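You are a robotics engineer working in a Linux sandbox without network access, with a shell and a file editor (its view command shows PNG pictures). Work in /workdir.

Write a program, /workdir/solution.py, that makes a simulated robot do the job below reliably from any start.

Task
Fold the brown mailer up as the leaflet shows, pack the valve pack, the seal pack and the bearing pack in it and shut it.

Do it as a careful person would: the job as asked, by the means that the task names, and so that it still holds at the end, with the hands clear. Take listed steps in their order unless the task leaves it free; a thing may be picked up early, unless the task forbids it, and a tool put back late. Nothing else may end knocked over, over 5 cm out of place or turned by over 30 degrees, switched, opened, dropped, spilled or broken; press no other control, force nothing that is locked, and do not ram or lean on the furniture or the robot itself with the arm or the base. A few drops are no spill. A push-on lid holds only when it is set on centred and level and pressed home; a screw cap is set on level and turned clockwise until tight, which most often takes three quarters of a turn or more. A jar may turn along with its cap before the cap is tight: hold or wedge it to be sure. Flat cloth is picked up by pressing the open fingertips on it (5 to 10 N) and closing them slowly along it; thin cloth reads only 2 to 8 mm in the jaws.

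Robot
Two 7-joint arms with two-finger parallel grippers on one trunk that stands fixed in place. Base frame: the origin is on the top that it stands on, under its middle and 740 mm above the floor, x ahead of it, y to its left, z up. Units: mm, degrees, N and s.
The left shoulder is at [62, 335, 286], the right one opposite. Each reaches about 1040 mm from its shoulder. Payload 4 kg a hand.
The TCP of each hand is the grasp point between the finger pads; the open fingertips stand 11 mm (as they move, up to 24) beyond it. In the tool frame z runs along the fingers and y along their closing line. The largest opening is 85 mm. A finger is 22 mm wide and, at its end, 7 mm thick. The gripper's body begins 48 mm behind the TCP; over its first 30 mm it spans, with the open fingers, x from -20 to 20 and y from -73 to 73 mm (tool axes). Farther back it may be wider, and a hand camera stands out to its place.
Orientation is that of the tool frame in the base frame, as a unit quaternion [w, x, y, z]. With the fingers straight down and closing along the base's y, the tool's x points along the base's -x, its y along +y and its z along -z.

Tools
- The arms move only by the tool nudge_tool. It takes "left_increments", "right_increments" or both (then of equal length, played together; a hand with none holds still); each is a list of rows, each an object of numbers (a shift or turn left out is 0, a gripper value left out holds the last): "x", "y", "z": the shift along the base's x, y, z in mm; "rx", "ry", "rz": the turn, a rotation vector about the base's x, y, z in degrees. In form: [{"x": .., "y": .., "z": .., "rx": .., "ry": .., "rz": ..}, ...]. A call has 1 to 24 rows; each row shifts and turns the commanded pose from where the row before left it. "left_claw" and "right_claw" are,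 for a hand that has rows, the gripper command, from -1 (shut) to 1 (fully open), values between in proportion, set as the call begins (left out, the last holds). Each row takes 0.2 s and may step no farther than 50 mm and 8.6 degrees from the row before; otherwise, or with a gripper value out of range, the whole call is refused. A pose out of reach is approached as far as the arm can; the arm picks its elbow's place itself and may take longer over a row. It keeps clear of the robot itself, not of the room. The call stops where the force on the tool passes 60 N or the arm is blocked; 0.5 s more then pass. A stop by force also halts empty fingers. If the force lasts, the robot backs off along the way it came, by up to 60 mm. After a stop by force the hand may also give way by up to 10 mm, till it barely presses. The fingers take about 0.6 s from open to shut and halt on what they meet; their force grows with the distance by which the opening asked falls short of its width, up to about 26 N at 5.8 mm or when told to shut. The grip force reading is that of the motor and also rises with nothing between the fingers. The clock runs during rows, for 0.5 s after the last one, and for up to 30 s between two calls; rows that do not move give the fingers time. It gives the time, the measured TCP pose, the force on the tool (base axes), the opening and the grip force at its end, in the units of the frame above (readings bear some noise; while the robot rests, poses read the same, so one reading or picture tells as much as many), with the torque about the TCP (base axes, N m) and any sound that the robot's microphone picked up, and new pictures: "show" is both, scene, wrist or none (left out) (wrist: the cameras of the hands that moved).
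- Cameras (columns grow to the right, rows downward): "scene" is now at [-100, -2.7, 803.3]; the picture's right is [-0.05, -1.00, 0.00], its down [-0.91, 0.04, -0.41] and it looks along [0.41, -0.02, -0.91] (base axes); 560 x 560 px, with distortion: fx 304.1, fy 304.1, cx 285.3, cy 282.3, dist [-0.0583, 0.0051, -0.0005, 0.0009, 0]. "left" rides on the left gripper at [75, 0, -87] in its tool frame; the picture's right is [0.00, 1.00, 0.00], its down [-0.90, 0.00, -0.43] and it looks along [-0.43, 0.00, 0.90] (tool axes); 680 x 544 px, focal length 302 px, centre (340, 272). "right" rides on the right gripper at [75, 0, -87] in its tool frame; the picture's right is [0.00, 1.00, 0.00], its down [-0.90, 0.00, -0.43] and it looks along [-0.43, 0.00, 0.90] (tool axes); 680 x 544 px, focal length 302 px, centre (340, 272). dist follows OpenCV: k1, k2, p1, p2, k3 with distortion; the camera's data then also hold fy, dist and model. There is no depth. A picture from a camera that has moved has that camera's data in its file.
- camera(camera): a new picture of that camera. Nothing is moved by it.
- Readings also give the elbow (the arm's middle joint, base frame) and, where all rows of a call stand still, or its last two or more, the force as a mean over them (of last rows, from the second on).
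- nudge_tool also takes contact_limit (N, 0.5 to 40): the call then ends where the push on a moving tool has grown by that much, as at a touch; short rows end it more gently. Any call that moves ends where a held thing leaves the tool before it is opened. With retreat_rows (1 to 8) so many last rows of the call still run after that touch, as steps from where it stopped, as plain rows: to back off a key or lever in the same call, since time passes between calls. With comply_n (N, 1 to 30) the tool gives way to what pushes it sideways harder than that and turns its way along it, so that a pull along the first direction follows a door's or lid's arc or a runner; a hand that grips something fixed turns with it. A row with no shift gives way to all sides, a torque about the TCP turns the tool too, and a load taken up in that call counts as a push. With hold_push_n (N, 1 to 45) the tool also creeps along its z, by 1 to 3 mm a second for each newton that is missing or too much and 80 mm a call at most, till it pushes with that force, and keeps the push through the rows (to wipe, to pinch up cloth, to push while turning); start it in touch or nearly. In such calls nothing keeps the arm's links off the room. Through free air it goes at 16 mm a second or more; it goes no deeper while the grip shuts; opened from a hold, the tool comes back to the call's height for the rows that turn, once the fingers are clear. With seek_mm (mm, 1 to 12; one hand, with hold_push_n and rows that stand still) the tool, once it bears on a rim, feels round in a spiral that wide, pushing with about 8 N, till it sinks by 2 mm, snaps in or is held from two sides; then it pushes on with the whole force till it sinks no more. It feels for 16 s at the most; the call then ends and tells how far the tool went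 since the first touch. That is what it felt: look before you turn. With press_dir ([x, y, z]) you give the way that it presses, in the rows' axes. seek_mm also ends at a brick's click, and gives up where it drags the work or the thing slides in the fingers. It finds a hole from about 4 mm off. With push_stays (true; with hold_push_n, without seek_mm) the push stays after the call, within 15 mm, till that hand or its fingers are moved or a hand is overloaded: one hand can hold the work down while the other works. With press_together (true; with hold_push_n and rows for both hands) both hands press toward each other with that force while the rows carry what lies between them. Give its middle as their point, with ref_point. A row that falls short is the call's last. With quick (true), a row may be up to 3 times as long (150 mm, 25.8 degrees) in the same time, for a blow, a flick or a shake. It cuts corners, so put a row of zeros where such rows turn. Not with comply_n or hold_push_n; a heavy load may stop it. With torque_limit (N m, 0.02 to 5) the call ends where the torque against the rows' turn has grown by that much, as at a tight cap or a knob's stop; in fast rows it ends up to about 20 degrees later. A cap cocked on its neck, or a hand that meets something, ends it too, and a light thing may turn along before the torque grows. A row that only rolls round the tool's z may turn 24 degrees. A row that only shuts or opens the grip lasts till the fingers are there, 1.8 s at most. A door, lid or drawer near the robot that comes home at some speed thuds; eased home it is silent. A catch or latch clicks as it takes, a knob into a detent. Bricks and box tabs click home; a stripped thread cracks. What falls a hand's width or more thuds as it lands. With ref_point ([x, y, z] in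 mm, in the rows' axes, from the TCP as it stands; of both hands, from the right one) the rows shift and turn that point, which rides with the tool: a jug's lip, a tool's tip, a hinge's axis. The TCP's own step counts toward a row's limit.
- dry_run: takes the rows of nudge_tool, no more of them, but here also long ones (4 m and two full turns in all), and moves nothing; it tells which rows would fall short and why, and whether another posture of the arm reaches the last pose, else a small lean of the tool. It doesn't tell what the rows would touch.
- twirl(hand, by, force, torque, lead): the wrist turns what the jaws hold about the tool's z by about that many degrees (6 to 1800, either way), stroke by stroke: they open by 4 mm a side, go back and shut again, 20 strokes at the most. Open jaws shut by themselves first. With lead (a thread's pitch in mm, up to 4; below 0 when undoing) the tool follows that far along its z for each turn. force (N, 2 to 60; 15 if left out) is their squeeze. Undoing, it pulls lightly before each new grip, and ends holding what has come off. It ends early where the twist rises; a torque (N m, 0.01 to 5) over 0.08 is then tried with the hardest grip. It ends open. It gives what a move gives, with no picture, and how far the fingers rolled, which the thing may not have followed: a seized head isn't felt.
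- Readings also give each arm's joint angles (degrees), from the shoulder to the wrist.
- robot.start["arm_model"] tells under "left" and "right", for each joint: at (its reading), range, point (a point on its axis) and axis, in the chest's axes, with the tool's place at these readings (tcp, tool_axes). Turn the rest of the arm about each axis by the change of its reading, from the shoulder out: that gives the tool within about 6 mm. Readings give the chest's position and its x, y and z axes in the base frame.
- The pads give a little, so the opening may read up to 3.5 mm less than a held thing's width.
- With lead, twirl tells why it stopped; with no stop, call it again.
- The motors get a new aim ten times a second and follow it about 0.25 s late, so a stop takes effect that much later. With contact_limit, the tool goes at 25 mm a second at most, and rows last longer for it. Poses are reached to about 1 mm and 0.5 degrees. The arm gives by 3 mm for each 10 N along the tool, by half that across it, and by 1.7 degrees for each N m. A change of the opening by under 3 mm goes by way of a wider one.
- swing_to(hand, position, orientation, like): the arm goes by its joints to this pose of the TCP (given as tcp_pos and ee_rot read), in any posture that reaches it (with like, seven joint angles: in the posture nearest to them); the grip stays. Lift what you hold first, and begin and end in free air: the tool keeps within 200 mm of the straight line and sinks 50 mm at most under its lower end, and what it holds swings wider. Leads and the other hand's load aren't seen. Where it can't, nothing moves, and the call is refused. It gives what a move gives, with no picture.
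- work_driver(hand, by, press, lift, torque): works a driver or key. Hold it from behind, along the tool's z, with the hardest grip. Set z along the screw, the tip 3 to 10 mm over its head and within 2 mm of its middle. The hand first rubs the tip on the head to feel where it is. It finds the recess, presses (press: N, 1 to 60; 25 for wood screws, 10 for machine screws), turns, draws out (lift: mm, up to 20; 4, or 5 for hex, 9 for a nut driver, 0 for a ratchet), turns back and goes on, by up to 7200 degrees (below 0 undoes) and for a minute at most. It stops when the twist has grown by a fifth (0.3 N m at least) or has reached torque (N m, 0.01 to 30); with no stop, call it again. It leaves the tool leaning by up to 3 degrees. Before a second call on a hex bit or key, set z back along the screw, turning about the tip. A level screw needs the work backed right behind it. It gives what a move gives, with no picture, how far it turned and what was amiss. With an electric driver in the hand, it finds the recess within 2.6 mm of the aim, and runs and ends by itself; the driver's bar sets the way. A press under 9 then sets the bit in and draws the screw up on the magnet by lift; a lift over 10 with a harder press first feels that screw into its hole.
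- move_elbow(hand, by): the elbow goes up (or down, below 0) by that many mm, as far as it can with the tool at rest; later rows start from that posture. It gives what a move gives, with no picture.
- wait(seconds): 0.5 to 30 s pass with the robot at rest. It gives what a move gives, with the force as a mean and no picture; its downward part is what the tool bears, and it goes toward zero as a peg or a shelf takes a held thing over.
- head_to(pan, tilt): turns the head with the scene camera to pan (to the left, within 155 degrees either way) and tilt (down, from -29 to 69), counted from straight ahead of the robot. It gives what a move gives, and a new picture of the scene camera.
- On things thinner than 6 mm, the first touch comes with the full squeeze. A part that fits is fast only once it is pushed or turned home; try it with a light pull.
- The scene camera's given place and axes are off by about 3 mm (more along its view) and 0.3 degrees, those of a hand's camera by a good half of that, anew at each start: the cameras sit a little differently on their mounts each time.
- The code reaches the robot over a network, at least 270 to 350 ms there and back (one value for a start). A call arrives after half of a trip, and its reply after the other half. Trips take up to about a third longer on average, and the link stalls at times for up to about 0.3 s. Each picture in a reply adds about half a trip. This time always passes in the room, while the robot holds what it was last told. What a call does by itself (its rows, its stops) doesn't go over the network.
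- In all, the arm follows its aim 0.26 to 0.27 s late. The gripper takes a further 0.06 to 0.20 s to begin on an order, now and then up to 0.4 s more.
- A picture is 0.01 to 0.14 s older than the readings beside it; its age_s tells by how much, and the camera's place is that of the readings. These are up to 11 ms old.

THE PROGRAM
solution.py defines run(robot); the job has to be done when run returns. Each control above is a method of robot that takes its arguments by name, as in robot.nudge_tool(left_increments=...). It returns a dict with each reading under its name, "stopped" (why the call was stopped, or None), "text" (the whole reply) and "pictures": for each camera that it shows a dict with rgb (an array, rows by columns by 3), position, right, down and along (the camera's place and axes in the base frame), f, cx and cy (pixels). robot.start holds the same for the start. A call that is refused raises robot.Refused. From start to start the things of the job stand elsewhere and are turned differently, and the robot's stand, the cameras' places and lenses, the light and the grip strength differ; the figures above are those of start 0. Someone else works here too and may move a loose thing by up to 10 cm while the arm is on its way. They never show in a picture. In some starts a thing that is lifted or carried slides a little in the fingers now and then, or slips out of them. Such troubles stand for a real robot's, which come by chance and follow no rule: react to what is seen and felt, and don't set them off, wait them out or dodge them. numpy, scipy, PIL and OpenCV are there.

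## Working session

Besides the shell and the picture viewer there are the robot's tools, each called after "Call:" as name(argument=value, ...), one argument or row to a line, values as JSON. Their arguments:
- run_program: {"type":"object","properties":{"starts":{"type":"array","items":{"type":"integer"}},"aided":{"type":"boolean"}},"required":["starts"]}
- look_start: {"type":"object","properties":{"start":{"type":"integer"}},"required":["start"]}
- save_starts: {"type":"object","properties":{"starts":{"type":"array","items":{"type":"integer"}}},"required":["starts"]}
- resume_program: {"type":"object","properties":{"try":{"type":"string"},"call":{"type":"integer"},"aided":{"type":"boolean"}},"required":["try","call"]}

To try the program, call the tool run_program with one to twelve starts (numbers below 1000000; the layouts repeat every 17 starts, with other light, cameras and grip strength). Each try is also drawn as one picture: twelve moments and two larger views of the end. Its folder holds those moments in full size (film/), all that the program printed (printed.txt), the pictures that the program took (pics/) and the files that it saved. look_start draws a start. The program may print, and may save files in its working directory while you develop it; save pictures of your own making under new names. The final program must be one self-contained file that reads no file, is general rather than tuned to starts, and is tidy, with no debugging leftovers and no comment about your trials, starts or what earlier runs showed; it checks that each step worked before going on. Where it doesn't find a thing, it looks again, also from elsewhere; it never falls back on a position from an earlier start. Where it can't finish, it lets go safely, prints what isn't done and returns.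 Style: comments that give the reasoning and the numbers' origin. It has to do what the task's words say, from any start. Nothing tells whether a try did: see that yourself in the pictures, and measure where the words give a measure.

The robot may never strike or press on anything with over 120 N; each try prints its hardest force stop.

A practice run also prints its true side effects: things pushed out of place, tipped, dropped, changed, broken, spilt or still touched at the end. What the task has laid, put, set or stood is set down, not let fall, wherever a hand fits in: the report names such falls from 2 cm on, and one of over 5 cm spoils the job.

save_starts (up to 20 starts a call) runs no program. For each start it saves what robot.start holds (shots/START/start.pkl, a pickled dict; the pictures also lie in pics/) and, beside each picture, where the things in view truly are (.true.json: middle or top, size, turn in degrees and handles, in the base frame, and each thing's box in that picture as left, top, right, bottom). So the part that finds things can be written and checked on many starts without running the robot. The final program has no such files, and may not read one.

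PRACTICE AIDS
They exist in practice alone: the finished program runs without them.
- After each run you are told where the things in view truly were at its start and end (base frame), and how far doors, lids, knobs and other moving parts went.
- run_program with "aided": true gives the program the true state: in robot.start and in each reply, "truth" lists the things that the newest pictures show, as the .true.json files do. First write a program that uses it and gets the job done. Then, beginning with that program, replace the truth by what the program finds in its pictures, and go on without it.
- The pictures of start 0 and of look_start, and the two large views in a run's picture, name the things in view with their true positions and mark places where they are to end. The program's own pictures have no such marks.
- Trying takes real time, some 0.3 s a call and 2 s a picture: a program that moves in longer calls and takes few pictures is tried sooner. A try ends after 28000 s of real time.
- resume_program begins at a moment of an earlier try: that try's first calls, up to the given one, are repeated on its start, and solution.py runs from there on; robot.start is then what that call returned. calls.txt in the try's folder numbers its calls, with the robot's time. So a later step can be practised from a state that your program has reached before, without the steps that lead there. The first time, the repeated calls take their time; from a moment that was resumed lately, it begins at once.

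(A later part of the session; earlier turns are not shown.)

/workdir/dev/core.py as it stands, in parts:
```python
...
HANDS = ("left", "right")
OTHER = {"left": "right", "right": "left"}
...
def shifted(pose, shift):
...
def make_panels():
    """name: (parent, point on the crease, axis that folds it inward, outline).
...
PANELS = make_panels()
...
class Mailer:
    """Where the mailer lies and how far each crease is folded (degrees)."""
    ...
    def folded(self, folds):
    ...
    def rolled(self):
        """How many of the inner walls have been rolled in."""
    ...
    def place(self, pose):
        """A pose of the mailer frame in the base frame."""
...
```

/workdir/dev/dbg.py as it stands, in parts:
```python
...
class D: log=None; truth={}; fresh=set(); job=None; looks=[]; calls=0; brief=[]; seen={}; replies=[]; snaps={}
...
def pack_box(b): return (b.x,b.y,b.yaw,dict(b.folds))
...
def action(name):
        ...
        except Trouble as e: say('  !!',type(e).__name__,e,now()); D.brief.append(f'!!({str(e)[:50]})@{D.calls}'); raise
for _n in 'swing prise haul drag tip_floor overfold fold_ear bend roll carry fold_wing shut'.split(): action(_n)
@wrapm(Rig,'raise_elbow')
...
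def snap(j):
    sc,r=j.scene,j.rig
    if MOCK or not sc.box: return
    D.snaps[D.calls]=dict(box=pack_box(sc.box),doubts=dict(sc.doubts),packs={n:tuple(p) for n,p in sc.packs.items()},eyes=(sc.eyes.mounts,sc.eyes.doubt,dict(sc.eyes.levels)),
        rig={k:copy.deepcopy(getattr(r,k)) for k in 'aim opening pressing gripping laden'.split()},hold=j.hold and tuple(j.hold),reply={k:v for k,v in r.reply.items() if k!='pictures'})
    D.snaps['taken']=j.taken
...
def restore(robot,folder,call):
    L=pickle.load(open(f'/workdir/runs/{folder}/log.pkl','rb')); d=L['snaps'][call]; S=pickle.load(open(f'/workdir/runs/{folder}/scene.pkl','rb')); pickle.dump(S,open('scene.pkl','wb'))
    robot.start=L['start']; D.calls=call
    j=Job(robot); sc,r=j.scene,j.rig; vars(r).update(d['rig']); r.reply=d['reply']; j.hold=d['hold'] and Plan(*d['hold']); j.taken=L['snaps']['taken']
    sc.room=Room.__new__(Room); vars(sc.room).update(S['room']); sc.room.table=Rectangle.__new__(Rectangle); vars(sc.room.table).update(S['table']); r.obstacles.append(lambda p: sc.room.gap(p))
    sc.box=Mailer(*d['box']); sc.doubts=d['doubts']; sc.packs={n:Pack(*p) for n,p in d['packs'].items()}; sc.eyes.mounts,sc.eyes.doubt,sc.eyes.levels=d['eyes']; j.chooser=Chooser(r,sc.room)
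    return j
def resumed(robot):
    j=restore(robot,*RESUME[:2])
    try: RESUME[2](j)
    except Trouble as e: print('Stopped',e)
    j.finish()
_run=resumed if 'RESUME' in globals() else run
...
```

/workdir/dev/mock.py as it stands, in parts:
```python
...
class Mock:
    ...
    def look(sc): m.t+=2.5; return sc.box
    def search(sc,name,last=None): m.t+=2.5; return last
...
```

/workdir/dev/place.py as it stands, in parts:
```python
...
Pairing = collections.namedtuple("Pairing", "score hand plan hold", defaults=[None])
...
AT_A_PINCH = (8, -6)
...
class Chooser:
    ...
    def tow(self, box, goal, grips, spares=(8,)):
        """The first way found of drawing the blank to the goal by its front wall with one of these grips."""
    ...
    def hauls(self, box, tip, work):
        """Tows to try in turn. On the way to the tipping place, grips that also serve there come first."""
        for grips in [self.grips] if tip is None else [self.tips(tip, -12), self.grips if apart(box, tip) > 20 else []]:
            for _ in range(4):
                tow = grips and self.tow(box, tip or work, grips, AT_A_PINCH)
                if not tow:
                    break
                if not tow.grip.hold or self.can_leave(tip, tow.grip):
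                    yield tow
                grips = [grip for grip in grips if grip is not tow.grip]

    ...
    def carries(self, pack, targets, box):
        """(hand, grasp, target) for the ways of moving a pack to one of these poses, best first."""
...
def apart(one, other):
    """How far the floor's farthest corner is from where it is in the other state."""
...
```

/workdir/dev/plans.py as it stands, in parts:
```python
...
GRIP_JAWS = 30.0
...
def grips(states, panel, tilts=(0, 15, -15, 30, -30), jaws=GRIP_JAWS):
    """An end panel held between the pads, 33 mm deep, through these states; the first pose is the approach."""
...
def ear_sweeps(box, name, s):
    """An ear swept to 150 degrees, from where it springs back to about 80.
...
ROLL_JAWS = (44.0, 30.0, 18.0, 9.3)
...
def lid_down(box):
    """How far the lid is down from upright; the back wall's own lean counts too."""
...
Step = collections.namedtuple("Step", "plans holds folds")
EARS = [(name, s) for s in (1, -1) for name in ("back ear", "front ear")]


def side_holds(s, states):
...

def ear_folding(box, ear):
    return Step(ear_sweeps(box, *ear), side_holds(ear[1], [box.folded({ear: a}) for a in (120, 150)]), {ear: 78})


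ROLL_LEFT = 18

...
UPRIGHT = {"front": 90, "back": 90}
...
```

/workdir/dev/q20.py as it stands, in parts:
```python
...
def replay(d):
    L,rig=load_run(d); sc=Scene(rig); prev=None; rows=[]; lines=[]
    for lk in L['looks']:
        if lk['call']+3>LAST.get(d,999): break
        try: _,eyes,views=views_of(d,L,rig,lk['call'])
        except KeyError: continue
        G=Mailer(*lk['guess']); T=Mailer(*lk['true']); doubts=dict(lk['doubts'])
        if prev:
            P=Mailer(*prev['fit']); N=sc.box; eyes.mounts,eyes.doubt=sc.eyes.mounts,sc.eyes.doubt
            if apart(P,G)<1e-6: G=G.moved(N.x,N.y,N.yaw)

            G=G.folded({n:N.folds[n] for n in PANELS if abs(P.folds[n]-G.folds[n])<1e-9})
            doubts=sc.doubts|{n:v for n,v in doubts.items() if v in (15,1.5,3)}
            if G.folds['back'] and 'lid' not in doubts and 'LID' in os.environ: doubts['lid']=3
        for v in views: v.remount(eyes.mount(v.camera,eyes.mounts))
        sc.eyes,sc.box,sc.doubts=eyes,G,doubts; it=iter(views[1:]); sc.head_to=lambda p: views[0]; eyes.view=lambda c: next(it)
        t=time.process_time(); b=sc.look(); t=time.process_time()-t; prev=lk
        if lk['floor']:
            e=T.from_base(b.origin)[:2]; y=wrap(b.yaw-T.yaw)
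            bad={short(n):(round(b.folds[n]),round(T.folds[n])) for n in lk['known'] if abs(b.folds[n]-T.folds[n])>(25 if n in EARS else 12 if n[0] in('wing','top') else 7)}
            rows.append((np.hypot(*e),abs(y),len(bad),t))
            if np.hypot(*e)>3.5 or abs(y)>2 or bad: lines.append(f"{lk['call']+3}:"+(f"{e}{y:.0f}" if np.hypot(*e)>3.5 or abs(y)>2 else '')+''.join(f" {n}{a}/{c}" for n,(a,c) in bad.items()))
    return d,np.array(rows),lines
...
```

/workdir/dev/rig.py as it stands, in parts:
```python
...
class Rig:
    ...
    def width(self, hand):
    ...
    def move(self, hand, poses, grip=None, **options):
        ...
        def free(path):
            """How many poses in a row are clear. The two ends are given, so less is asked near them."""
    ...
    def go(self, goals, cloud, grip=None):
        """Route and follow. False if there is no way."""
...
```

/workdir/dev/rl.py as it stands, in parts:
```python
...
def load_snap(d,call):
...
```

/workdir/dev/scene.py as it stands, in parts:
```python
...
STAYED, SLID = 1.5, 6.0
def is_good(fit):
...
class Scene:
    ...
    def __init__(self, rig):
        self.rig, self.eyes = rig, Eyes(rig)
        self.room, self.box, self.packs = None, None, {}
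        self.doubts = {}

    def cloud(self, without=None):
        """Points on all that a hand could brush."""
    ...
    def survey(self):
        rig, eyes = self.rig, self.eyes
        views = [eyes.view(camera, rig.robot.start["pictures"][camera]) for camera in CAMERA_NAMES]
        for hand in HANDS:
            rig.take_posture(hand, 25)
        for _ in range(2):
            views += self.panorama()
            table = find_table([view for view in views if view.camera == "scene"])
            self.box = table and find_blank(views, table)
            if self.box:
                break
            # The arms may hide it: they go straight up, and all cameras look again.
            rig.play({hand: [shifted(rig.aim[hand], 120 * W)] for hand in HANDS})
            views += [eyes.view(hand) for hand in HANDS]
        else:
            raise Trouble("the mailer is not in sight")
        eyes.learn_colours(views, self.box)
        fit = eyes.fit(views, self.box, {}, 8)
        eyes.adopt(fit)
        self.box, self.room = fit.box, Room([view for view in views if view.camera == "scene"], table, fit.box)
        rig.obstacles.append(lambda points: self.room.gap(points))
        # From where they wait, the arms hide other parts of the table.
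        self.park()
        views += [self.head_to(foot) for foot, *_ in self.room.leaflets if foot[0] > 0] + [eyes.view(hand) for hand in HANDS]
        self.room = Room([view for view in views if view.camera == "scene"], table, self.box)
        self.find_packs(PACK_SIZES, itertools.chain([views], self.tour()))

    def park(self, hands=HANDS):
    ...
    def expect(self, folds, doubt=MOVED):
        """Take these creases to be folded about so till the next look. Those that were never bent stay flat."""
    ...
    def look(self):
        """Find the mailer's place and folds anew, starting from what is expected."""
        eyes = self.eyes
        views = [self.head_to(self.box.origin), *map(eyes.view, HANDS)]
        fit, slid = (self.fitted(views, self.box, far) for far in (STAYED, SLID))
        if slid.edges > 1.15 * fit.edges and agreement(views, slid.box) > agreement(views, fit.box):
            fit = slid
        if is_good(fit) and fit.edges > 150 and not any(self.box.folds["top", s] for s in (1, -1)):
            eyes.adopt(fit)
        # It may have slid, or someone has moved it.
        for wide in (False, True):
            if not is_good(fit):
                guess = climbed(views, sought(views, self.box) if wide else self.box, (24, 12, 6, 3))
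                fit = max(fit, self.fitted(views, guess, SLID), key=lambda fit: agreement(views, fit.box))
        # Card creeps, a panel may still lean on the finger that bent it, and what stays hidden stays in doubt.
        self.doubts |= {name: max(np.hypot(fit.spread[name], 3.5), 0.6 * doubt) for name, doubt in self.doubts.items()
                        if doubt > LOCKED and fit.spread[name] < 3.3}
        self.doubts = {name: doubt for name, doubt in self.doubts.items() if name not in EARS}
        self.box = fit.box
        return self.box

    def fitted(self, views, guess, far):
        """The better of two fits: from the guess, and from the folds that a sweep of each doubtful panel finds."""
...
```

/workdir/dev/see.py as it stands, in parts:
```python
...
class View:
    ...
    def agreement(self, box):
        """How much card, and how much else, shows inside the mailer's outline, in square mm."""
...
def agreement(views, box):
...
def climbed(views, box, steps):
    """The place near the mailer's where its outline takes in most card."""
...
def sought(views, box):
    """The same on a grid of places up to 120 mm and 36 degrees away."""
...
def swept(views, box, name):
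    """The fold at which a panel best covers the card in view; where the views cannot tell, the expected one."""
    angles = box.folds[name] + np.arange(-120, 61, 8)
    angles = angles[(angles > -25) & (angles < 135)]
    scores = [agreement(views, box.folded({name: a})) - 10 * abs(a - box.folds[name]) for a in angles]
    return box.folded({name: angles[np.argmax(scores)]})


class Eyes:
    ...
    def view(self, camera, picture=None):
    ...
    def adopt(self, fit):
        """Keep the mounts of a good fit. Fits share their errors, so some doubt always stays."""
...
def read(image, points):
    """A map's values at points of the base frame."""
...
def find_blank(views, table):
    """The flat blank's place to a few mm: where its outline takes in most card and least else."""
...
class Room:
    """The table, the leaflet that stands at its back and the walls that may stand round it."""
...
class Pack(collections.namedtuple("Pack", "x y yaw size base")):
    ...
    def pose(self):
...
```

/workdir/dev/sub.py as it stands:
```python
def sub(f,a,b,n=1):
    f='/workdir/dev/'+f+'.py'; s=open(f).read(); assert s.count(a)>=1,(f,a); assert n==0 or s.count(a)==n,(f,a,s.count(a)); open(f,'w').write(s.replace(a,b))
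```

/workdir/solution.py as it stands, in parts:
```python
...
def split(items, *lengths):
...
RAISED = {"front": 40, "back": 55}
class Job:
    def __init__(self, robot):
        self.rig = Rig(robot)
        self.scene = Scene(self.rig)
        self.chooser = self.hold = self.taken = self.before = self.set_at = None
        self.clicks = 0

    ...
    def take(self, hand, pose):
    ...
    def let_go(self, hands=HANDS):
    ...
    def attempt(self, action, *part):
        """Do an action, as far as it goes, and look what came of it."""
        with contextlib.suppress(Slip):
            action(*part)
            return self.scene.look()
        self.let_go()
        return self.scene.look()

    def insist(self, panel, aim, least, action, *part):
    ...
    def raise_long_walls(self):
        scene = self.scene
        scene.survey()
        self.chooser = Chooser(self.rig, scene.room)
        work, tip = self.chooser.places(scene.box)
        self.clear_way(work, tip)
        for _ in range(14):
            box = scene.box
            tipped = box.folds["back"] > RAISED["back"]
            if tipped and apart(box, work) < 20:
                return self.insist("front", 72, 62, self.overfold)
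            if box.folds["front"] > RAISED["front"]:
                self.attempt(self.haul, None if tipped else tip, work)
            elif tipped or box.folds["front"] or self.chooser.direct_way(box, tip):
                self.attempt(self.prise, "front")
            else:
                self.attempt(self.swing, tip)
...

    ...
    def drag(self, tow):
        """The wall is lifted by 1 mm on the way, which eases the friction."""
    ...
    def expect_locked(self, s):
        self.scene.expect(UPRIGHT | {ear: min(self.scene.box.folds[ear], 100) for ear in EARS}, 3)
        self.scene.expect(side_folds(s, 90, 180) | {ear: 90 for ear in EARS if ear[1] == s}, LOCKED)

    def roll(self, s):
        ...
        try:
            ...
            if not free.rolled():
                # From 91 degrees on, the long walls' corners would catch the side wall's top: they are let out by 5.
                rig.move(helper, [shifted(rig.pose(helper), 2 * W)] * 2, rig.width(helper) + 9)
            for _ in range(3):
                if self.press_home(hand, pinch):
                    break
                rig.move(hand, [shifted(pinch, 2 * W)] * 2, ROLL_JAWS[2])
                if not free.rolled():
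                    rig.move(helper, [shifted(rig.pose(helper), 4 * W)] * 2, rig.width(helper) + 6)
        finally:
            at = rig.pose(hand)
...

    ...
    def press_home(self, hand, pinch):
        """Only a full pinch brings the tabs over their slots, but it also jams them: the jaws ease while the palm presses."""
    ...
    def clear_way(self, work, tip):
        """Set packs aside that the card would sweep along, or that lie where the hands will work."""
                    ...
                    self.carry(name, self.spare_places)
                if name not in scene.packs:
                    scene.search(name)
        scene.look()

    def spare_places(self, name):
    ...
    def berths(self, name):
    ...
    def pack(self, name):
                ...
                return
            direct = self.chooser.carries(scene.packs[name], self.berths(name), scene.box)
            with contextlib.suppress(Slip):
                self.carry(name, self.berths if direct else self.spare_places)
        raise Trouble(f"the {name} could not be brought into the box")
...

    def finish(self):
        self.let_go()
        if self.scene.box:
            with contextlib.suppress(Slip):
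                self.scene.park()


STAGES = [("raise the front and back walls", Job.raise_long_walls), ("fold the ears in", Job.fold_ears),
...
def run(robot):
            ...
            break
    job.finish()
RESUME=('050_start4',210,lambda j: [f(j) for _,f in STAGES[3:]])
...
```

```bash
cd /workdir; cat dev/rig.py; sed -n 1,215p dev/core.py
```

```text
# Roughly how many mm the hand's farthest part moves for a degree of each joint.
JOINT_MM = np.array([8, 9, 0, 8, 5, 5, 2])


class Trouble(Exception):
    """A step did not work and cannot be put right."""


class Slip(Trouble):
    """A move went wrong; after a new look it may be tried again."""


def increments(poses):
    rows = []
    for a, b in zip(poses, poses[1:]):
        values = np.concatenate([b[0] - a[0], Rotation.from_matrix(b[1] @ a[1].T).as_rotvec(degrees=True)])
        rows.append(dict(zip(("x", "y", "z", "rx", "ry", "rz"), values.round(5).tolist())))
    return rows


class Rig:
    """Both arms: keeps their commanded poses, plays paths and plans free moves."""

    def __init__(self, robot):
        self.robot, self.reply = robot, robot.start
        self.arms = {h: Arm(robot.start, h) for h in HANDS}
        self.aim = {h: self.commanded(h) for h in HANDS}
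        self.opening = {h: 85.0 for h in HANDS}
        self.obstacles = [post_gap]
        self.pressing, self.gripping, self.laden = set(), set(), set()

    # -- readings

    def pose(self, hand):
        w, x, y, z = self.reply[hand + "_ee_rot"]
        return np.array(self.reply[hand + "_tcp_pos"], float), Rotation.from_quat([x, y, z, w]).as_matrix()

    def point(self, hand, part):
        place, axes = self.pose(hand)
        return place + axes @ np.asarray(part, float)

    def force(self, hand):
        return np.array(self.reply[hand + "_contact_force"], float)

    def commanded(self, hand):
        """Where the hand is aimed: a load pushes it back by 0.3 mm a newton along the tool and half that across it."""
        place, axes = self.pose(hand)
        force = self.force(hand) @ axes
        return place - axes @ (force * (0.15, 0.15, 0.3)) * (np.linalg.norm(force) > 3), axes

    def width(self, hand):
        return self.reply[hand + "_gripper_width"]

    def joint_places(self, hand):
        start = self.robot.start
        model = start["arm_model"][hand]
        points, axes = np.array(model["point"], float), np.array(model["axis"], float)
        for k, angle in enumerate(np.subtract(self.reply[hand + "_joint angles"], model["at"])):
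            spin = turn(unit(axes[k]), angle)
            points[k:], axes[k:] = (points[k:] - points[k]) @ spin.T + points[k], axes[k:] @ spin.T
        return points @ np.array(start["chest axes"]) + start["chest position"]

    def picture(self, camera):
        return self.robot.camera(camera=camera)["pictures"][camera]

    def turn_head(self, pan, tilt):
        self.reply = self.robot.head_to(pan=float(pan), tilt=float(tilt))
        return self.reply["pictures"]["scene"]

    def wait(self, seconds):
        self.reply = self.robot.wait(seconds=seconds)

    # -- plain moves

    def play(self, paths, grip=None, step=45.0, swivel=8.0, rest=0, **options):
        """Run the hands through their poses side by side. Tells what stopped them, if anything did."""
        hands = list(paths)
        rows, at = [], {h: self.aim[h] for h in hands}
        for k in range(max(map(len, paths.values()))):
            goal = {h: paths[h][min(k, len(paths[h]) - 1)] for h in hands}
            n = int(max(1, *np.ceil([np.divide(gap(at[h], goal[h]), (step, swivel)).max() - 1e-6 for h in hands])))
            rows += [{h: between(at[h], goal[h], t / n) for h in hands} for t in range(1, n + 1)]
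            at = goal
        rows += rows[-1:] * rest
        self.opening.update(grip or {})
        self.pressing -= set(hands)
        claws = {h + "_claw": float(np.clip(mm / 42.5 - 1, -1, 1)) for h, mm in (grip or {}).items()}
        while rows:
            steps = {h: increments([self.aim[h]] + [row[h] for row in rows[:24]]) for h in hands}
            self.reply = self.robot.nudge_tool(**{h + "_increments": steps[h] for h in hands}, **claws, **options)
            why = self.reply["stopped"] or "out of reach" * ("out of reach" in self.reply["text"])
            self.aim.update({h: self.commanded(h) if why or "hold_push_n" in options else rows[:24][-1][h] for h in hands})
            # Card that slips from between open fingers also counts as a held thing that is lost.
            if "left the tool" in why and not self.gripping & set(hands):
                done = int(re.search(r"row (\d+)", why)[1])
                return self.play({h: [row[h] for row in rows[done:]] for h in hands}, **options) if rows[done:] else ""
            if why:
                return why
            del rows[:24]
        return ""

    def move(self, hand, poses, grip=None, **options):
        return self.play({hand: poses}, None if grip is None else {hand: grip}, **options)

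    def stroke(self, hand, poses, grip=None, **options):
        """A move that nothing should stop."""
        if why := self.move(hand, poses, grip, **options):
            raise Slip(why)

    def settle(self, hand):
        """In free air the reading is the truth: the next rows then make up for what the arm is off by."""
        self.aim[hand] = self.pose(hand)

    def press(self, hand, newtons, shift=0):
        """Press straight down, and keep pressing while the other hand works."""
        self.move(hand, [shifted(self.aim[hand], shift)], rest=4, hold_push_n=newtons, push_stays=True, press_dir=[0, 0, -1])
        self.pressing.add(hand)

    def brace(self, hand, newtons, against):
        """An arm that presses also pushes sideways, by up to 17 N. Shift it, at 1.5 N a mm, till it leans against this push."""
        for _ in range(2):
            wrong = (self.force(hand) - against) * (1, 1, 0)
            if np.linalg.norm(wrong) > 5:
                self.press(hand, newtons, wrong / 1.5)

    def lift_off(self, hand, mm=13):
        """A pressing hand is aimed 12 mm or more into the table and would drag the card along: it lifts straight up first."""
        for _ in range(3):
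            self.aim[hand] = self.commanded(hand)
            self.move(hand, [shifted(self.pose(hand), mm * W)])
            if np.linalg.norm(self.force(hand)) < 3:
                break
        self.settle(hand)

    def raise_elbow(self, hand, within=60):
        """The elbow wanders as the hand moves; the plans assume it at its highest."""
        arm = self.arms[hand]
        off = arm.elbow(arm.joints(self.pose(hand))) - self.reply[hand + "_elbow"]
        if np.linalg.norm(off) > within:
            with contextlib.suppress(self.robot.Refused):
                self.reply = self.robot.move_elbow(hand=hand, by=float(max(off[2], 0) + 25))

    def take_posture(self, hand, within):
        """Swing to the posture that the plans assume, unless all joints are within so many degrees of it."""
        place, axes = self.pose(hand)
        joints = self.arms[hand].joints((place, axes))
        if abs(wrap(joints - self.reply[hand + "_joint angles"])).max() > within:
            x, y, z, w = Rotation.from_matrix(axes).as_quat().tolist()
            with contextlib.suppress(self.robot.Refused):
                self.reply = self.robot.swing_to(hand=hand, position=place.tolist(), orientation=[w, x, y, z], like=joints.tolist())
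                self.settle(hand)

    # -- planning

    def survey(self, hand, path, opening):
        """Room (mm) to the joint limits and the fixed things at each pose of a stacked path, and the arm's balls."""
        arm = self.arms[hand]
        q = arm.joints(path)
        room, balls = arm.slack(q), arm.balls(path, q, opening)
        for obstacle in self.obstacles:
            room = np.minimum(room, (obstacle(balls[..., 6:, :3]) - balls[..., 6:, 3]).min(-1))
        # The hand and its camera against both arms' feet and shoulders.
        for foot in self.arms.values():
            off = balls[..., 20:, :3] - foot.shoulder
            off[..., 2] = np.maximum(off[..., 2], 0)
            room = np.minimum(room, (np.linalg.norm(off, axis=-1) - balls[..., 20:, 3] - 55).min(-1))
        return room, balls

    def margins(self, hand, path, opening, other, cloud):
        """At each pose of a stacked path: room for the arm, its gap to the other arm, two to the cloud, one to the table."""
        room, balls = self.survey(hand, path, opening)
        gaps = np.array([hand_and_jaws_gap(pose, opening, cloud) for pose in zip(*path)])
        if hand in self.laden:
            # A pack lies within 48 mm of the fingertips.
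            gaps[:, 1] = cdist(path[0] + path[1] @ END, cloud).min(1) - 48
        return np.column_stack([room, ball_gap(balls, other), gaps, hand_corners(path, opening)[..., 2].min(1)])

    def free_path(self, hand, start, goal, other, cloud, opening):
        """A way that clears the card, the room and the other arm; None if none is found."""
        arm, ends = self.arms[hand], stack([start, goal])
        at_ends = np.vstack([self.margins(hand, stack([end]), opening, other, cloud) for end in (start, goal)]) - 2.5
        if at_ends[1, 1] < -2.5:
            return None

        def free(path):
            """How many poses in a row are clear. The two ends are given, so less is asked near them."""
            away = np.maximum(cdist(path[0], ends[0]) - 45, 0)
            least = np.minimum((at_ends + 0.15 * away[..., None]).min(1), (10, 15, 15, 15, 35))
            return np.argmin([*(self.margins(hand, path, opening, other, cloud) >= least).all(1), False])

        def way_out(pose, height):
            for mm in (0, 60, 140):
                out = drawn(pose, mm)
                path = refine([pose, out, shifted(out, max(0, height - out[0][2]) * W)], 15, 8)
                if free(stack(path)) == len(path):
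                    return path

        def advance(a, b):
            """The clear part of the straight way between two sets of joint angles, and whether that is all of it."""
            line = np.linspace(a, b, 2 + int(np.abs((b - a) * JOINT_MM).sum() / 25))
            count = 0
            for k in range(0, len(line), 8):
                count += free(arm.pose(line[k:k + 8]))
                if count < min(k + 8, len(line)):
                    break
            return line[:max(count, 1)], count == len(line)

        # As a person would: out, up, across and down.
        for height in (0, 120, 200, 290, 360):
            up, down = way_out(start, height), way_out(goal, height)
            if up and down:
                line, whole = advance(arm.joints(up[-1]), arm.joints(down[-1]))
                if whole:
                    return thin(up + list(zip(*arm.pose(line))) + down[::-1])
        line = detour(arm, *arm.joints(ends), advance)
        return None if line is None else thin([start, *zip(*arm.pose(line)), goal])

    def can_carry(self, hand, start, goal, other, cloud):
        """Whether there is a way for a hand with a pack in it while the other hand is at that pose."""
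        self.laden.add(hand)
        path = self.free_path(hand, start, goal, self.survey(OTHER[hand], stack([other]), 85)[1], cloud, 60)
        self.laden.remove(hand)
        return path is not None

    def route(self, goals, cloud, grip):
        """Moves that bring one hand or both through free air to their goals; None if there are none."""
        wide = {h: max(self.opening[h], grip.get(h, 0), round(self.width(h)) * (h in self.laden)) for h in HANDS}
        balls = lambda h, path: self.survey(h, stack(path), wide[h])[1]
        for legs in self.orders(goals):
            at, paths = {h: self.pose(h) for h in HANDS}, []
            at.update({h: shifted(at[h], 13 * W) for h, _ in legs if h in self.pressing})
            for h, goal in legs:
                path = self.free_path(h, at[h], goal, balls(OTHER[h], [at[OTHER[h]]]), cloud, wide[h])
                if path is None:
                    break
                at[h] = goal
                paths.append((h, path))
            else:
                break
        else:
            return None
        moves = []
        while paths:
            (a, one), *paths = paths
            moves.append({a: one[1:]})
            if paths and paths[0][0] != a:
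                b, two = paths[0]
                first, second = balls(a, one), balls(b, two)
                # Start the second arm as early as it stays clear of the first.
                for wait in range(0, len(one), 2):
                    if all(ball_gap(first[min(k, len(one) - 1)], second[min(k - wait, len(two) - 1)]) > 15
                           for k in range(wait + 1, len(one) + 1)):
                        moves[-1][b] = (two[:1] * wait + two)[1:]
                        del paths[0]
                        break
        return moves

    def follow(self, moves, grip):
        """False if the robot itself ended the way early, as it does when an elbow has strayed toward the other arm."""
        for paths in moves:
            for h in self.pressing & set(paths):
                self.lift_off(h)
            for k in range(0, max(map(len, paths.values())), 20):
                leg = {h: path[k:k + 20] for h, path in paths.items() if path[k:]}
                stopped = self.play(leg, {h: mm for h, mm in grip.items() if h in leg})
                for h in leg:
                    self.raise_elbow(h)
                    if self.pose(h)[0][2] > 250 and not self.laden:
                        self.take_posture(h, 90)
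                if re.search("force|blocked|left the tool", stopped):
                    raise Slip(stopped)
                if stopped:
                    return False
            for h in paths:
                self.settle(h)
        return True

    def go(self, goals, cloud, grip=None):
        """Route and follow. False if there is no way."""
        for _ in range(3):
            moves = self.route(goals, cloud, grip or {})
            if moves is None:
                return False
            if self.follow(moves, grip or {}):
                return True
            for hand in set(HANDS) - self.pressing - (self.gripping - self.laden):
                self.raise_elbow(hand, 25)
        return False

    def orders(self, goals):
        """Orders in which the hands can go: directly, or with one of them drawn back first."""
        yield from itertools.permutations(goals.items())
        for h in HANDS:
            if (h not in self.pressing | self.gripping or h in goals) and (aside := self.parked(h)):
                rest = [(o, pose) for o, pose in goals.items() if o != h]
                yield [(h, aside), *rest, *([(h, goals[h])] if h in goals else [])]

    def overhead(self, hand, bearing, far=400, height=290):
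        """Pointing down, the camera outermost; the bearing counts from its own shoulder, away from the other arm.

        Any nearer, the upper arm would stand upright, and there the arm may change its posture."""
        shoulder = self.arms[hand].shoulder
        out = heading(bearing * np.sign(shoulder[1]))
        return shoulder * (1, 1, 0) + far * out + height * W, frame(-W, out)

    def parked(self, hand, busy=None):
        return next(self.asides(hand, busy), None)

    def asides(self, hand, busy):
        """Poses high up and out of the way of the room and of the balls that the other arm will fill."""
        arm = self.arms[hand]
        for bearing in (-13, 20, 50, -40, 80, 120):
            joints = arm.joints(self.overhead(hand, bearing))
            joints[6] = np.clip(arm.joints(self.aim[hand])[6], -100, 100)
            room, balls = self.survey(hand, arm.pose(joints[None]), 85)
            if room[0] > 10 and (busy is None or ball_gap(balls, busy)[0] > 20):
                yield arm.pose(joints)


def detour(arm, start, goal, advance):
    """Joint angles round what is in the way: random trees grow from both ends till they meet, then corners are cut."""
    dice = np.random.default_rng(0)
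    trees = [[[start]], [[goal]]]

    def grow(tree, aim):
        way = min(tree, key=lambda way: np.abs((way[-1] - aim) * JOINT_MM).sum())
        line, whole = advance(way[-1], aim)
        if len(line) > 1:
            tree.append(way + [line[-1]])
        return way + [line[-1]], whole

    for k in range(300):
        own, far = trees[k % 2], trees[1 - k % 2]
        place, axes = arm.pose(own[dice.integers(len(own))][-1])
        swivel = Rotation.from_rotvec(dice.normal(0, dice.uniform(0, 0.4), 3)).as_matrix()
        place = place + dice.normal(0, 110, 3) + max(300 - place[2], 0) * W * dice.uniform(0, 1.2)
        count = len(own)
        out, _ = grow(own, arm.joints((place, swivel @ axes)))
        if len(own) == count:
            continue
        back, whole = grow(far, out[-1])
        if whole:
            corners = (out + back[::-1])[::1 if k % 2 == 0 else -1]
            lines = []
            while len(corners) > 1:
                n = next((n for n in range(len(corners) - 1, 1, -1) if advance(corners[0], corners[n])[1]), 1)
                lines.append(np.linspace(corners[0], corners[n], 30))
                corners = corners[n:]
            return np.vstack(lines)


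def thin(path):
    """Drop poses from a fine path so that the rest are about one full row apart."""
    out, last = [path[0]], 0
    for k in range(1, len(path) - 1):
        shift, angle = gap(out[-1], path[k + 1])
        extra = sum(gap(a, b)[0] for a, b in zip(path[last:k + 1], path[last + 1:])) - shift
        if shift > 45 or angle > 8 or extra > 3:
            out.append(path[k])
            last = k
    return out + [path[-1]]
import collections
import contextlib
import functools
import itertools
import re

import cv2
import numpy as np
from scipy.linalg import block_diag
from scipy.spatial.distance import cdist
from scipy.spatial.transform import Rotation

HANDS = ("left", "right")
OTHER = {"left": "right", "right": "left"}
U, V, W = np.eye(3)


# ---------------------------------------------------------------- geometry

def sin(deg):
    return np.sin(np.radians(deg))


def cos(deg):
    return np.cos(np.radians(deg))


def unit(v):
    v = np.asarray(v, float)
    return v / np.linalg.norm(v)


def turn(axis, deg):
    """Rotation matrix about a unit axis (Rodrigues)."""
    x, y, z = axis
    k = np.array([[0, -z, y], [z, 0, -x], [-y, x, 0]], float)
    return np.eye(3) + sin(deg) * k + (1 - cos(deg)) * k @ k


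def frame(z, x):
    """Tool axes with the fingers along z and the camera's side toward x."""
    z = unit(z)
    x = unit(np.asarray(x, float) - z * (z @ x))
    return np.column_stack([x, np.cross(z, x), z])


def heading(deg):
    return np.array([cos(deg), sin(deg), 0.0])


def wrap(deg):
    return (deg + 180) % 360 - 180


def between(a, b, t):
    """The pose (place, axes) at share t of the way from pose a to pose b."""
    step = Rotation.from_matrix(b[1] @ a[1].T).as_rotvec()
    return a[0] + t * (b[0] - a[0]), Rotation.from_rotvec(t * step).as_matrix() @ a[1]


def shifted(pose, shift):
    return pose[0] + shift, pose[1]


def drawn(pose, mm):
    """The pose drawn back along the fingers."""
    return pose[0] - mm * pose[1][:, 2], pose[1]


def stack(poses):
    return np.array([p[0] for p in poses]), np.array([p[1] for p in poses])


def gap(a, b):
    """Shift (mm) and turn (degrees) from pose a to pose b."""
    c = (np.trace(b[1] @ a[1].T) - 1) / 2
    return np.linalg.norm(b[0] - a[0]), np.degrees(np.arccos(np.clip(c, -1, 1)))


def refine(poses, mm, deg):
    """The same path with no step over mm or deg."""
    out = [poses[0]]
    for a, b in zip(poses, poses[1:]):
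        shift, angle = gap(a, b)
        n = int(max(1, np.ceil(shift / mm), np.ceil(angle / deg)))
        out += [between(a, b, k / n) for k in range(1, n)] + [b]
    return out


# -------------------------------------------------------------- the mailer
# Mailer frame: origin under the floor's middle, u along the floor, v toward
# the lid, w up. Outlines are those of the flat blank in mm, measured in
# rectified hand-camera pictures. The card is 3 mm thick and bends about its
# middle layer.

CARD = 3.0
HINGE_W = CARD / 2
FLOOR_U, FLOOR_V = 108.0, 66.5
WALL_U, FRONT_V, BACK_V = 105.3, 129.5, 129.2
OUTER_U, TOP_U, INNER_U = 171.7, 178.0, 239.0
LID_U, LID_V, WING_U, TUCK_V = 97.0, 259.0, 150.7, 315.5


def mirrored(half):
    return half + [(-u, v) for u, v in half[::-1]]


def make_panels():
    """name: (parent, point on the crease, axis that folds it inward, outline).

    The floor's own angle tips the whole mailer about the back wall's crease."""
    panels = {
        "floor": (None, (0, FLOOR_V), -U, mirrored([(FLOOR_U, -FLOOR_V), (FLOOR_U, FLOOR_V)])),
        "front": ("floor", (0, -FLOOR_V), -U, mirrored(
            [(4, -120.3), (8.5, -124), (10, -FRONT_V), (WALL_U, -FRONT_V), (WALL_U, -FLOOR_V)])),
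        "back": ("floor", (0, FLOOR_V), U, mirrored([(WALL_U, FLOOR_V), (WALL_U, BACK_V)])),
        "lid": ("back", (0, BACK_V), U, mirrored([(LID_U, BACK_V), (LID_U, LID_V)])),
        "tuck": ("lid", (0, LID_V), U, mirrored(
            [(92.5, LID_V), (92.5, 298), (90, 306.5), (84, 313), (76, TUCK_V)])),
    }
    ear = [(WALL_U, 70.3), (163.5, 70.3), (167.3, 74), (167.3, 111.5), (143, 124.5), (WALL_U, 127.3)]
    tabs = [(INNER_U, 22.5), (242, 24.5), (242, 45.5), (INNER_U, 47.5)]
    inner = [(INNER_U, 60.7), (TOP_U, 63.2)]
    sides = {
        "front ear": ("front", WALL_U, [(u, -v) for u, v in ear]),
        "back ear": ("back", WALL_U, ear),
        "outer": ("floor", FLOOR_U, [(FLOOR_U, -67.5), (OUTER_U, -67.5), (OUTER_U, 67.5), (FLOOR_U, 67.5)]),
        "top": ("outer", OUTER_U, [(OUTER_U, -63.3), (TOP_U, -63.3), (TOP_U, 63.3), (OUTER_U, 63.3)]),
        "inner": ("top", TOP_U, [(u, -v) for u, v in (tabs + inner)[::-1]] + tabs + inner),
        "wing": ("lid", LID_U, [(LID_U, 131.5), (110, 135), (125, 146), (138, 162), (WING_U, 186),
                                (WING_U, 233.5), (LID_U, 251.5)]),
    }
    for s in (1, -1):
        for name, (parent, at, outline) in sides.items():
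            parent = parent if parent in panels else (parent, s)
            panels[name, s] = (parent, (s * at, 0), -s * V, [(s * u, v) for u, v in outline])
    return panels


def fill(outline, pitch):
    """Points on a flat outline and inside it, about pitch apart, in the middle layer."""
    ring = np.array(outline, np.float32)
    points = [a + (b - a) * t for a, b in zip(ring, np.roll(ring, -1, 0))
              for t in np.arange(0, 1, 1 / np.ceil(np.linalg.norm(b - a) / pitch))]
    low, high = ring.min(0), ring.max(0)
    points += [(u, v) for u in np.arange(low[0], high[0], pitch) for v in np.arange(low[1], high[1], pitch)
               if cv2.pointPolygonTest(ring, (float(u), float(v)), True) > pitch / 2]
    return np.column_stack([np.array(points), np.full(len(points), HINGE_W)])


def rim(outline, pitch):
    """Points along a flat outline, clear of its corners, and the way along it at each."""
    ring = np.column_stack([outline, np.full(len(outline), HINGE_W)])
    sides = [(a, b - a, int(np.linalg.norm(b - a) / pitch)) for a, b in zip(ring, np.roll(ring, -1, 0))]
    return np.array([(a + side * (k + 0.5) / n, unit(side)) for a, side, n in sides for k in range(n)]).swapaxes(0, 1)


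PANELS = make_panels()
PANEL_POINTS = {name: fill(panel[3], 10) for name, panel in PANELS.items()}
PANEL_RIMS = {name: rim(panel[3], 6) for name, panel in PANELS.items()}


def line_of(name):
    """A panel and those that it hangs on."""
    return [name, *line_of(PANELS[name][0])] if name else []


class Mailer:
    """Where the mailer lies and how far each crease is folded (degrees)."""

    def __init__(self, x, y, yaw, folds=None):
        self.x, self.y, self.yaw = x, y, yaw
        self.origin = np.array([x, y, 0.0])
        self.axes = turn(W, yaw)
        self.folds = {name: 0.0 for name in PANELS} | (folds or {})
        self.placed = {}

    def folded(self, folds):
        return Mailer(self.x, self.y, self.yaw, self.folds | folds)

    def rolled(self):
        """How many of the inner walls have been rolled in."""
        return sum(int(self.folds["top", s] > 75) for s in (1, -1))

    def moved(self, x, y, yaw):
        box = Mailer(x, y, yaw)
        box.folds, box.placed = self.folds, self.placed
        return box

    def panel(self, name):
        """Turn and shift that take a point of the flat blank to the mailer frame."""
        if name not in self.placed:
            parent, at, axis, _ = PANELS[name]
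            axes, shift = self.panel(parent) if parent else (np.eye(3), np.zeros(3))
            fold, at = turn(axis, self.folds[name]), np.array([*at, HINGE_W])
            self.placed[name] = axes @ fold, shift + axes @ (at - fold @ at)
        return self.placed[name]

    def on(self, name, flat):
        axes, shift = self.panel(name)
        return np.asarray(flat, float) @ axes.T + shift

    def carry(self, name, pose):
        """Where a hand is that grips a panel, given its pose on the flat blank."""
        return self.on(name, pose[0]), self.panel(name)[0] @ pose[1]

    def to_base(self, points):
        return np.asarray(points, float) @ self.axes.T + self.origin

    def from_base(self, points):
        return (np.asarray(points, float) - self.origin) @ self.axes

    def place(self, pose):
        """A pose of the mailer frame in the base frame."""
        return self.to_base(pose[0]), self.axes @ pose[1]
```

```bash
cd /workdir; cat > /tmp/ed.py <<'EOF'
exec(open('dev/sub.py').read())
# roll
sub('job','''they are let out by 5.
                rig.move(helper, [shifted(rig.pose(helper), 2 * W)] * 2, rig.width(helper) + 9)
            for _ in range(3):
                if self.press_home(hand, pinch):
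                    break
                rig.move(hand, [shifted(pinch, 2 * W)] * 2, ROLL_JAWS[2])
                if not free.rolled():
                    rig.move(helper, [shifted(rig.pose(helper), 4 * W)] * 2, rig.width(helper) + 6)
''','''the ears are let go.
                rig.move(helper, [shifted(rig.pose(helper), mm * W) for mm in (2, 4, 6)], rig.width(helper) + 15)
            for _ in range(3):
                if self.press_home(hand, pinch):
                    break
                rig.move(hand, [shifted(pinch, 2 * W)] * 2, ROLL_JAWS[2])
''')
sub('job','''            for _ in range(4):
                self.attempt(self.roll, s)''','''            for _ in range(3):
                self.attempt(self.roll, s)''')
sub('job','''self.scene.expect(UPRIGHT | {ear''','''self.scene.expect(UPRIGHT | {"back": 87} | {ear''')
# ears
sub('plans','''def ear_folding(box, ear):
    return Step(ear_sweeps(box, *ear), side_holds(ear[1], [box.folded({ear: a}) for a in (120, 150)]), {ear: 78})''',
'''def ear_folding(box, ear):
    """The sweep also pushes the ear's wall a little farther up."""
    wall = PANELS[ear][0]
    holding = side_holds(ear[1], [box.folded({ear: a}) for a in (120, 150)])
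    return Step(ear_sweeps(box, *ear), holding, {ear: 78, wall: max(box.folds[wall], min(box.folds[wall] + 4, 76))})''')
sub('see','''- 10 * abs(a - box.folds[name])''','''- (25 if name in EARS else 10) * abs(a - box.folds[name])''')
sub('plans','''EARS = [(name, s) for s in (1, -1) for name in ("back ear", "front ear")]
''','')
sub('core','''PANELS = make_panels()
''','''PANELS = make_panels()
EARS = [(name, s) for s in (1, -1) for name in ("back ear", "front ear")]
''')
# looking
sub('scene','''        if is_good(fit) and fit.edges > 150 and not any(self.box.folds["top", s] for s in (1, -1)):
            eyes.adopt(fit)
        # It may have slid, or someone has moved it.
        for wide in (False, True):
            if not is_good(fit):
                guess = climbed(views, sought(views, self.box) if wide else self.box, (24, 12, 6, 3))
                fit = max(fit, self.fitted(views, guess, SLID), key=lambda fit: agreement(views, fit.box))
''','''        if is_good(fit) and fit.edges > 150 and not any(self.box.folds[ear] for ear in EARS):
            eyes.adopt(fit)
        guesses = self.other_guesses(views)
        while not is_good(fit) and (guess := next(guesses, None)):
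            fit = max(fit, self.fitted(views, guess, SLID), key=lambda fit: agreement(views, fit.box))
''')
sub('scene','''        self.box = fit.box
        return self.box

    def fitted(''','''        self.box, self.seen, self.in_doubt = fit.box, fit.box, not is_good(fit)
        return self.box

    def other_guesses(self, views):
        """The last step may have come to nothing, the mailer may have slid, or someone may have moved it."""
        if self.seen is not self.box:
            yield self.seen
        yield climbed(views, self.box, (24, 12, 6, 3))
        if not any(self.seen.folds.values()) and (blank := find_blank(views, self.room.table)):
            yield blank.folded(self.box.folds)
        yield climbed(views, sought(views, self.box), (24, 12, 6, 3))

    def fitted(''')
sub('scene','''        self.doubts = {}
''','''        # box is the mailer as expected, seen the mailer at the last look.
        self.seen, self.in_doubt, self.doubts = None, False, {}
''')
sub('scene','''        self.box, self.room = fit.box, Room([view for view in views if view.camera == "scene"], table, fit.box)
''','''        self.box = self.seen = fit.box
        self.room = Room([view for view in views if view.camera == "scene"], table, self.box)
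''')
sub('job','''        with contextlib.suppress(Slip):
            action(*part)
            return self.scene.look()
        self.let_go()
        return self.scene.look()
''','''        try:
            self.put_back()
            action(*part)
        except Slip:
            self.let_go()
        self.scene.look()
        if self.scene.in_doubt:
            self.stand_back()
            self.scene.look()
        return self.scene.box

    def stand_back(self):
        self.let_go()
        with contextlib.suppress(Slip):
            self.scene.park()

    def put_back(self):
        """Once the long walls stand, a mailer that has left the work place is drawn back to it by its front wall."""
        rig, scene, planned = self.rig, self.scene, self.scene.box
        if not self.work or apart(planned, self.work) < 35 or lid_down(planned) > 20:
            return
        ways = [Pairing(0, hand, plan) for plan in grips([planned], "front") for hand in HANDS]
        if tow := self.chooser.tow(planned, self.work, ways, AT_A_PINCH):
            hand, (approach, grip) = tow.grip.hand, tow.grip.plan.poses
            self.let_go()
            if (rig.go({hand: planned.place(approach), OTHER[hand]: tow.aside}, scene.cloud(), {hand: GRIP_JAWS})
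                    and apart(planned, scene.look()) < 6):
                self.take(hand, scene.box.place(grip))
                self.drag(tow)
                self.let_go()
                scene.look()
''')
sub('job','''self.chooser = self.hold = self.taken''','''self.chooser = self.work = self.hold = self.taken''')
sub('job','''        self.clear_way(work, tip)
        for _ in range(14):
            box = scene.box
            tipped = box.folds["back"] > RAISED["back"]
            if tipped and apart(box, work) < 20:
                return''','''        for _ in range(14):
            if not any(scene.box.folds.values()):
                self.clear_way(work, tip)
            box = scene.box
            tipped = box.folds["back"] > RAISED["back"]
            if tipped and apart(box, work) < 20:
                self.work = work
                return''')
sub('job','''                if name not in scene.packs:
                    scene.search(name)
        scene.look()
''','''                if name not in scene.packs:
                    scene.search(name)
                scene.look()
''')
sub('job','''            direct = self.chooser.carries(scene.packs[name], self.berths(name), scene.box)
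            with contextlib.suppress(Slip):
''','''            with contextlib.suppress(Slip):
                self.put_back()
                direct = self.chooser.carries(scene.packs[name], self.berths(name), scene.box)
''')
sub('job','''    def finish(self):
        self.let_go()
        if self.scene.box:
            with contextlib.suppress(Slip):
                self.scene.park()

''','')
sub('job','''    job.finish()''','''    if job.scene.box:
        job.stand_back()''')
sub('dbg','''    j.finish()''','''    j.stand_back()''')
sub('dbg','''fold_wing shut'.split()''','''fold_wing shut push_lid stand_back'.split()''')
sub('dbg','''sc.box=Mailer(*d['box']); sc.doubts''','''sc.box=sc.seen=Mailer(*d['box']); j.work=d.get('work') and Mailer(*d['work']); sc.doubts''')
sub('dbg','''D.snaps[D.calls]=dict(box=pack_box(sc.box),''','''D.snaps[D.calls]=dict(box=pack_box(sc.box),work=j.work and pack_box(j.work),''')
sub('q20','''sc.eyes,sc.box,sc.doubts=eyes,G,doubts;''','''sc.seen=sc.box or G; sc.room=room; sc.eyes,sc.box,sc.doubts=eyes,G,doubts;''')
sub('q20','''prev=None; rows''','''room=load_snap(d,[k for k in L['snaps'] if k!='taken'][0])[2].room; prev=None; rows''')
EOF
python3 /tmp/ed.py; tail -25 dev/job.py; cat dev/mk.sh dev/mkreh.py dev/mock.py
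```

```text
        bending, entering, closing = split(path, 8, 2)
        try:
            rig.stroke(hand, bending, step=15)
            rig.stroke(hand, entering, contact_limit=8)
            rig.stroke(hand, closing, step=15, rest=5)
        finally:
            rig.move(hand, [shifted(rig.pose(hand), 60 * W)], step=12)


STAGES = [("raise the front and back walls", Job.raise_long_walls), ("fold the ears in", Job.fold_ears),
          ("raise the outer walls", Job.raise_outer_walls), ("roll the inner walls into their slots", Job.roll_inner_walls),
          ("pack the three packs", Job.pack_all), ("fold the lid's wings and tuck flap", Job.fold_flaps),
          ("shut the lid", Job.shut_lid)]


def run(robot):
    job = Job(robot)
    for k, (_, stage) in enumerate(STAGES):
        try:
            stage(job)
        except (Trouble, robot.Refused) as why:
            print(f"Stopped: {why}. Not done: " + "; ".join(name for name, _ in STAGES[k:]) + ".")
            break
    if job.scene.box:
        job.stand_back()
cd /workdir; export OMP_NUM_THREADS=1 OPENBLAS_NUM_THREADS=1
echo "$@" | tr ' ' '\n' | xargs -P2 -I{} sh -c 'timeout 500 python3 -u dev/mock.py {} > mock/{}.out 2>&1'
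for n in "$@"; do cat mock/$n.out; done | sed 's/fold_ear_be+ fold_ear_fe+ fold_ear_be- fold_ear_fe-/EARS/; s/prise_i+ bend_outer_lifting_1 prise_i- bend_outer_lifting_-1/SIDES/; s/fold_wing_1 fold_wing_-1 bend_tuck_folding/FLAPS/; s/overfold EARS SIDES roll_1 roll_-1/BOX/; s/_spare_places/-sp/g; s/_berths/-IN/g; s/carry_//g; s/prise_front haul drag tip_floor drag/WALLS/' | cut -c1-500
exec(open('/workdir/dev/lib2.py').read())
t=time.time(); R=[(b.folds,([tuple(p) for p in s.plans],[tuple(p) for p in s.holds]),s.folds) for b,s in rehearsal()]
pickle.dump(R,open('data/reh.pkl','wb')); print([(len(r[1][0]),len(r[1][1])) for r in R],time.time()-t)
# offline stand-in for the robot: kinematics only; vision is stubbed
import os, pickle, json, numpy as np
from scipy.spatial.transform import Rotation
os.chdir('/workdir')
class Mock:
    class Refused(Exception): pass
    def __init__(s,n,ns):
        s.ns=ns; s.start=pickle.load(open(f'/workdir/shots/{n}/start.pkl','rb')); s.t=0; s.calls=0
        s.d=pickle.load(open(f'data/scene{n}.pkl','rb')); s.start|=s.d['reply']; s.start.pop('truth',None)
        s.arms={h:ns['Arm'](s.start,h) for h in ('left','right')}
        s.P={}; s.w={'left':85,'right':85}
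        for h in s.arms:
            w,x,y,z=s.start[h+'_ee_rot']; s.P[h]=(np.array(s.start[h+'_tcp_pos']),Rotation.from_quat([x,y,z,w]).as_matrix())
    def reply(s,stopped=None):
        r=dict(s.start); r['stopped']=stopped; r['text']='click click'; r['time_s']=s.t; s.calls+=1; r['pictures']={}
        for h,(p,R) in s.P.items():
            x,y,z,w=Rotation.from_matrix(R).as_quat(); r[h+'_tcp_pos']=list(p); r[h+'_ee_rot']=[w,x,y,z]; r[h+'_gripper_width']=max(s.w[h],3)
            r[h+'_joint angles']=list(s.arms[h].joints(s.P[h])); r[h+'_elbow']=s.arms[h].elbow(s.arms[h].joints(s.P[h]))
        return r
    def nudge_tool(s,**k):
        n=0; worst={}
        for h in s.P:
            if h+'_claw' in k: s.w[h]=(k[h+'_claw']+1)*42.5
            n=max(n,len(k.get(h+'_increments',[])))
        assert 1<=n<=24
        stop=None
        if k.get('contact_limit',9)<4: n=max(1,int(n*(.6 if n<10 else .93))); stop='touch'
        for i in range(n):
            B={}
            for h in s.P:
                if h+'_increments' in k:
                    r=k[h+'_increments'][i]; d=np.array([r.get(a,0) for a in ('x','y','z','rx','ry','rz')])
                    assert np.linalg.norm(d[:3])<=50 and np.linalg.norm(d[3:])<=8.6
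                    s.P[h]=(s.P[h][0]+d[:3],Rotation.from_rotvec(d[3:],degrees=True).as_matrix()@s.P[h][1])
                j=s.arms[h].joints(s.P[h])
                sl=s.arms[h].slack(j)
                if sl<0: worst[h]=min(worst.get(h,(99,)),(round(sl),str(j.round())))
                B[h]=s.arms[h].balls(s.P[h],j,s.w[h])
                g=(s.ns['post_gap'](B[h][6:,:3])-B[h][6:,3]).min()
                if g<0: worst[h+' post']=min(worst.get(h+' post',(99,)),(round(g),))
            g=s.ns['ball_gap'](*B.values())
            if g<0: worst['arms']=min(worst.get('arms',(99,)),(round(g),))
        s.t+=n*.2+.9
        if worst: s.ns['say']('!! MOCK call',s.calls,worst,brief=True)
        return s.reply(stop)
    def move_elbow(s,**k): return s.reply()
    def wait(s,seconds): s.t+=seconds; return s.reply()
def build(n,log):
    src=''.join(open(f'dev/{f}.py').read() for f in 'core rig see scene plans place job'.split())
    ns={'MOCK':True,'LOG':log,'TAIL':99}; exec(compile(src,'solution.py','exec'),ns); m=Mock(n,ns); S=ns['Scene']; d=m.d
    def survey(sc):
        sc.room=ns['Room'].__new__(ns['Room']); vars(sc.room).update(d['room']); sc.room.table=ns['Rectangle'].__new__(ns['Rectangle']); vars(sc.room.table).update(d['table'])
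        sc.box=ns['Mailer'](*d['box']); sc.packs={k:ns['Pack'](*p) for k,p in d['packs'].items()}; sc.rig.obstacles.append(sc.room.gap); sc.park()
    def look(sc): m.t+=2.5; return sc.box
    def search(sc,name,last=None): m.t+=2.5; return last
    S.survey,S.look,S.search=survey,look,search
    R=ns['Rig']; w=R.width; J=ns['Job']; c=J.reach_over; held=[0]
    def reach_over(j,name,t): r=c(j,name,t); held[0]=r[1].jaws[0]; return r
    J.reach_over=reach_over; R.width=lambda r,h: held[0] if h in r.laden else w(r,h)
    bite=[np.zeros(3)]; R.force=lambda r,h: np.array([0,0,34.]) if h in r.pressing else bite[0]; R.commanded=lambda r,h: r.pose(h)
    def brace(r,h,n,against): bite[0]=-against/.45
    R.brace=brace; pr=J.prise
    def prise(j,p):
        pr(j,p); bite[0]=np.zeros(3)
    J.prise=prise
    if os.path.exists('data/reh.pkl') and not os.environ.get('FRESH'):
        ns['rehearsal']=lambda:[(ns['Mailer'](0,0,0,f),ns['Step']([ns['Plan'](*p) for p in s[0]],[ns['Plan'](*p) for p in s[1]],g)) for f,s,g in pickle.load(open('data/reh.pkl','rb'))]
    exec(compile(open('dev/dbg.py').read(),'dbg.py','exec'),ns)
    return ns,m
if __name__=='__main__':
    import sys
    os.makedirs('mock',exist_ok=True)
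    for n in sys.argv[1:]:
        ns,m=build(int(n),f'mock/{n}.txt'); print('start',n,end=': '); ns['run'](m)
```

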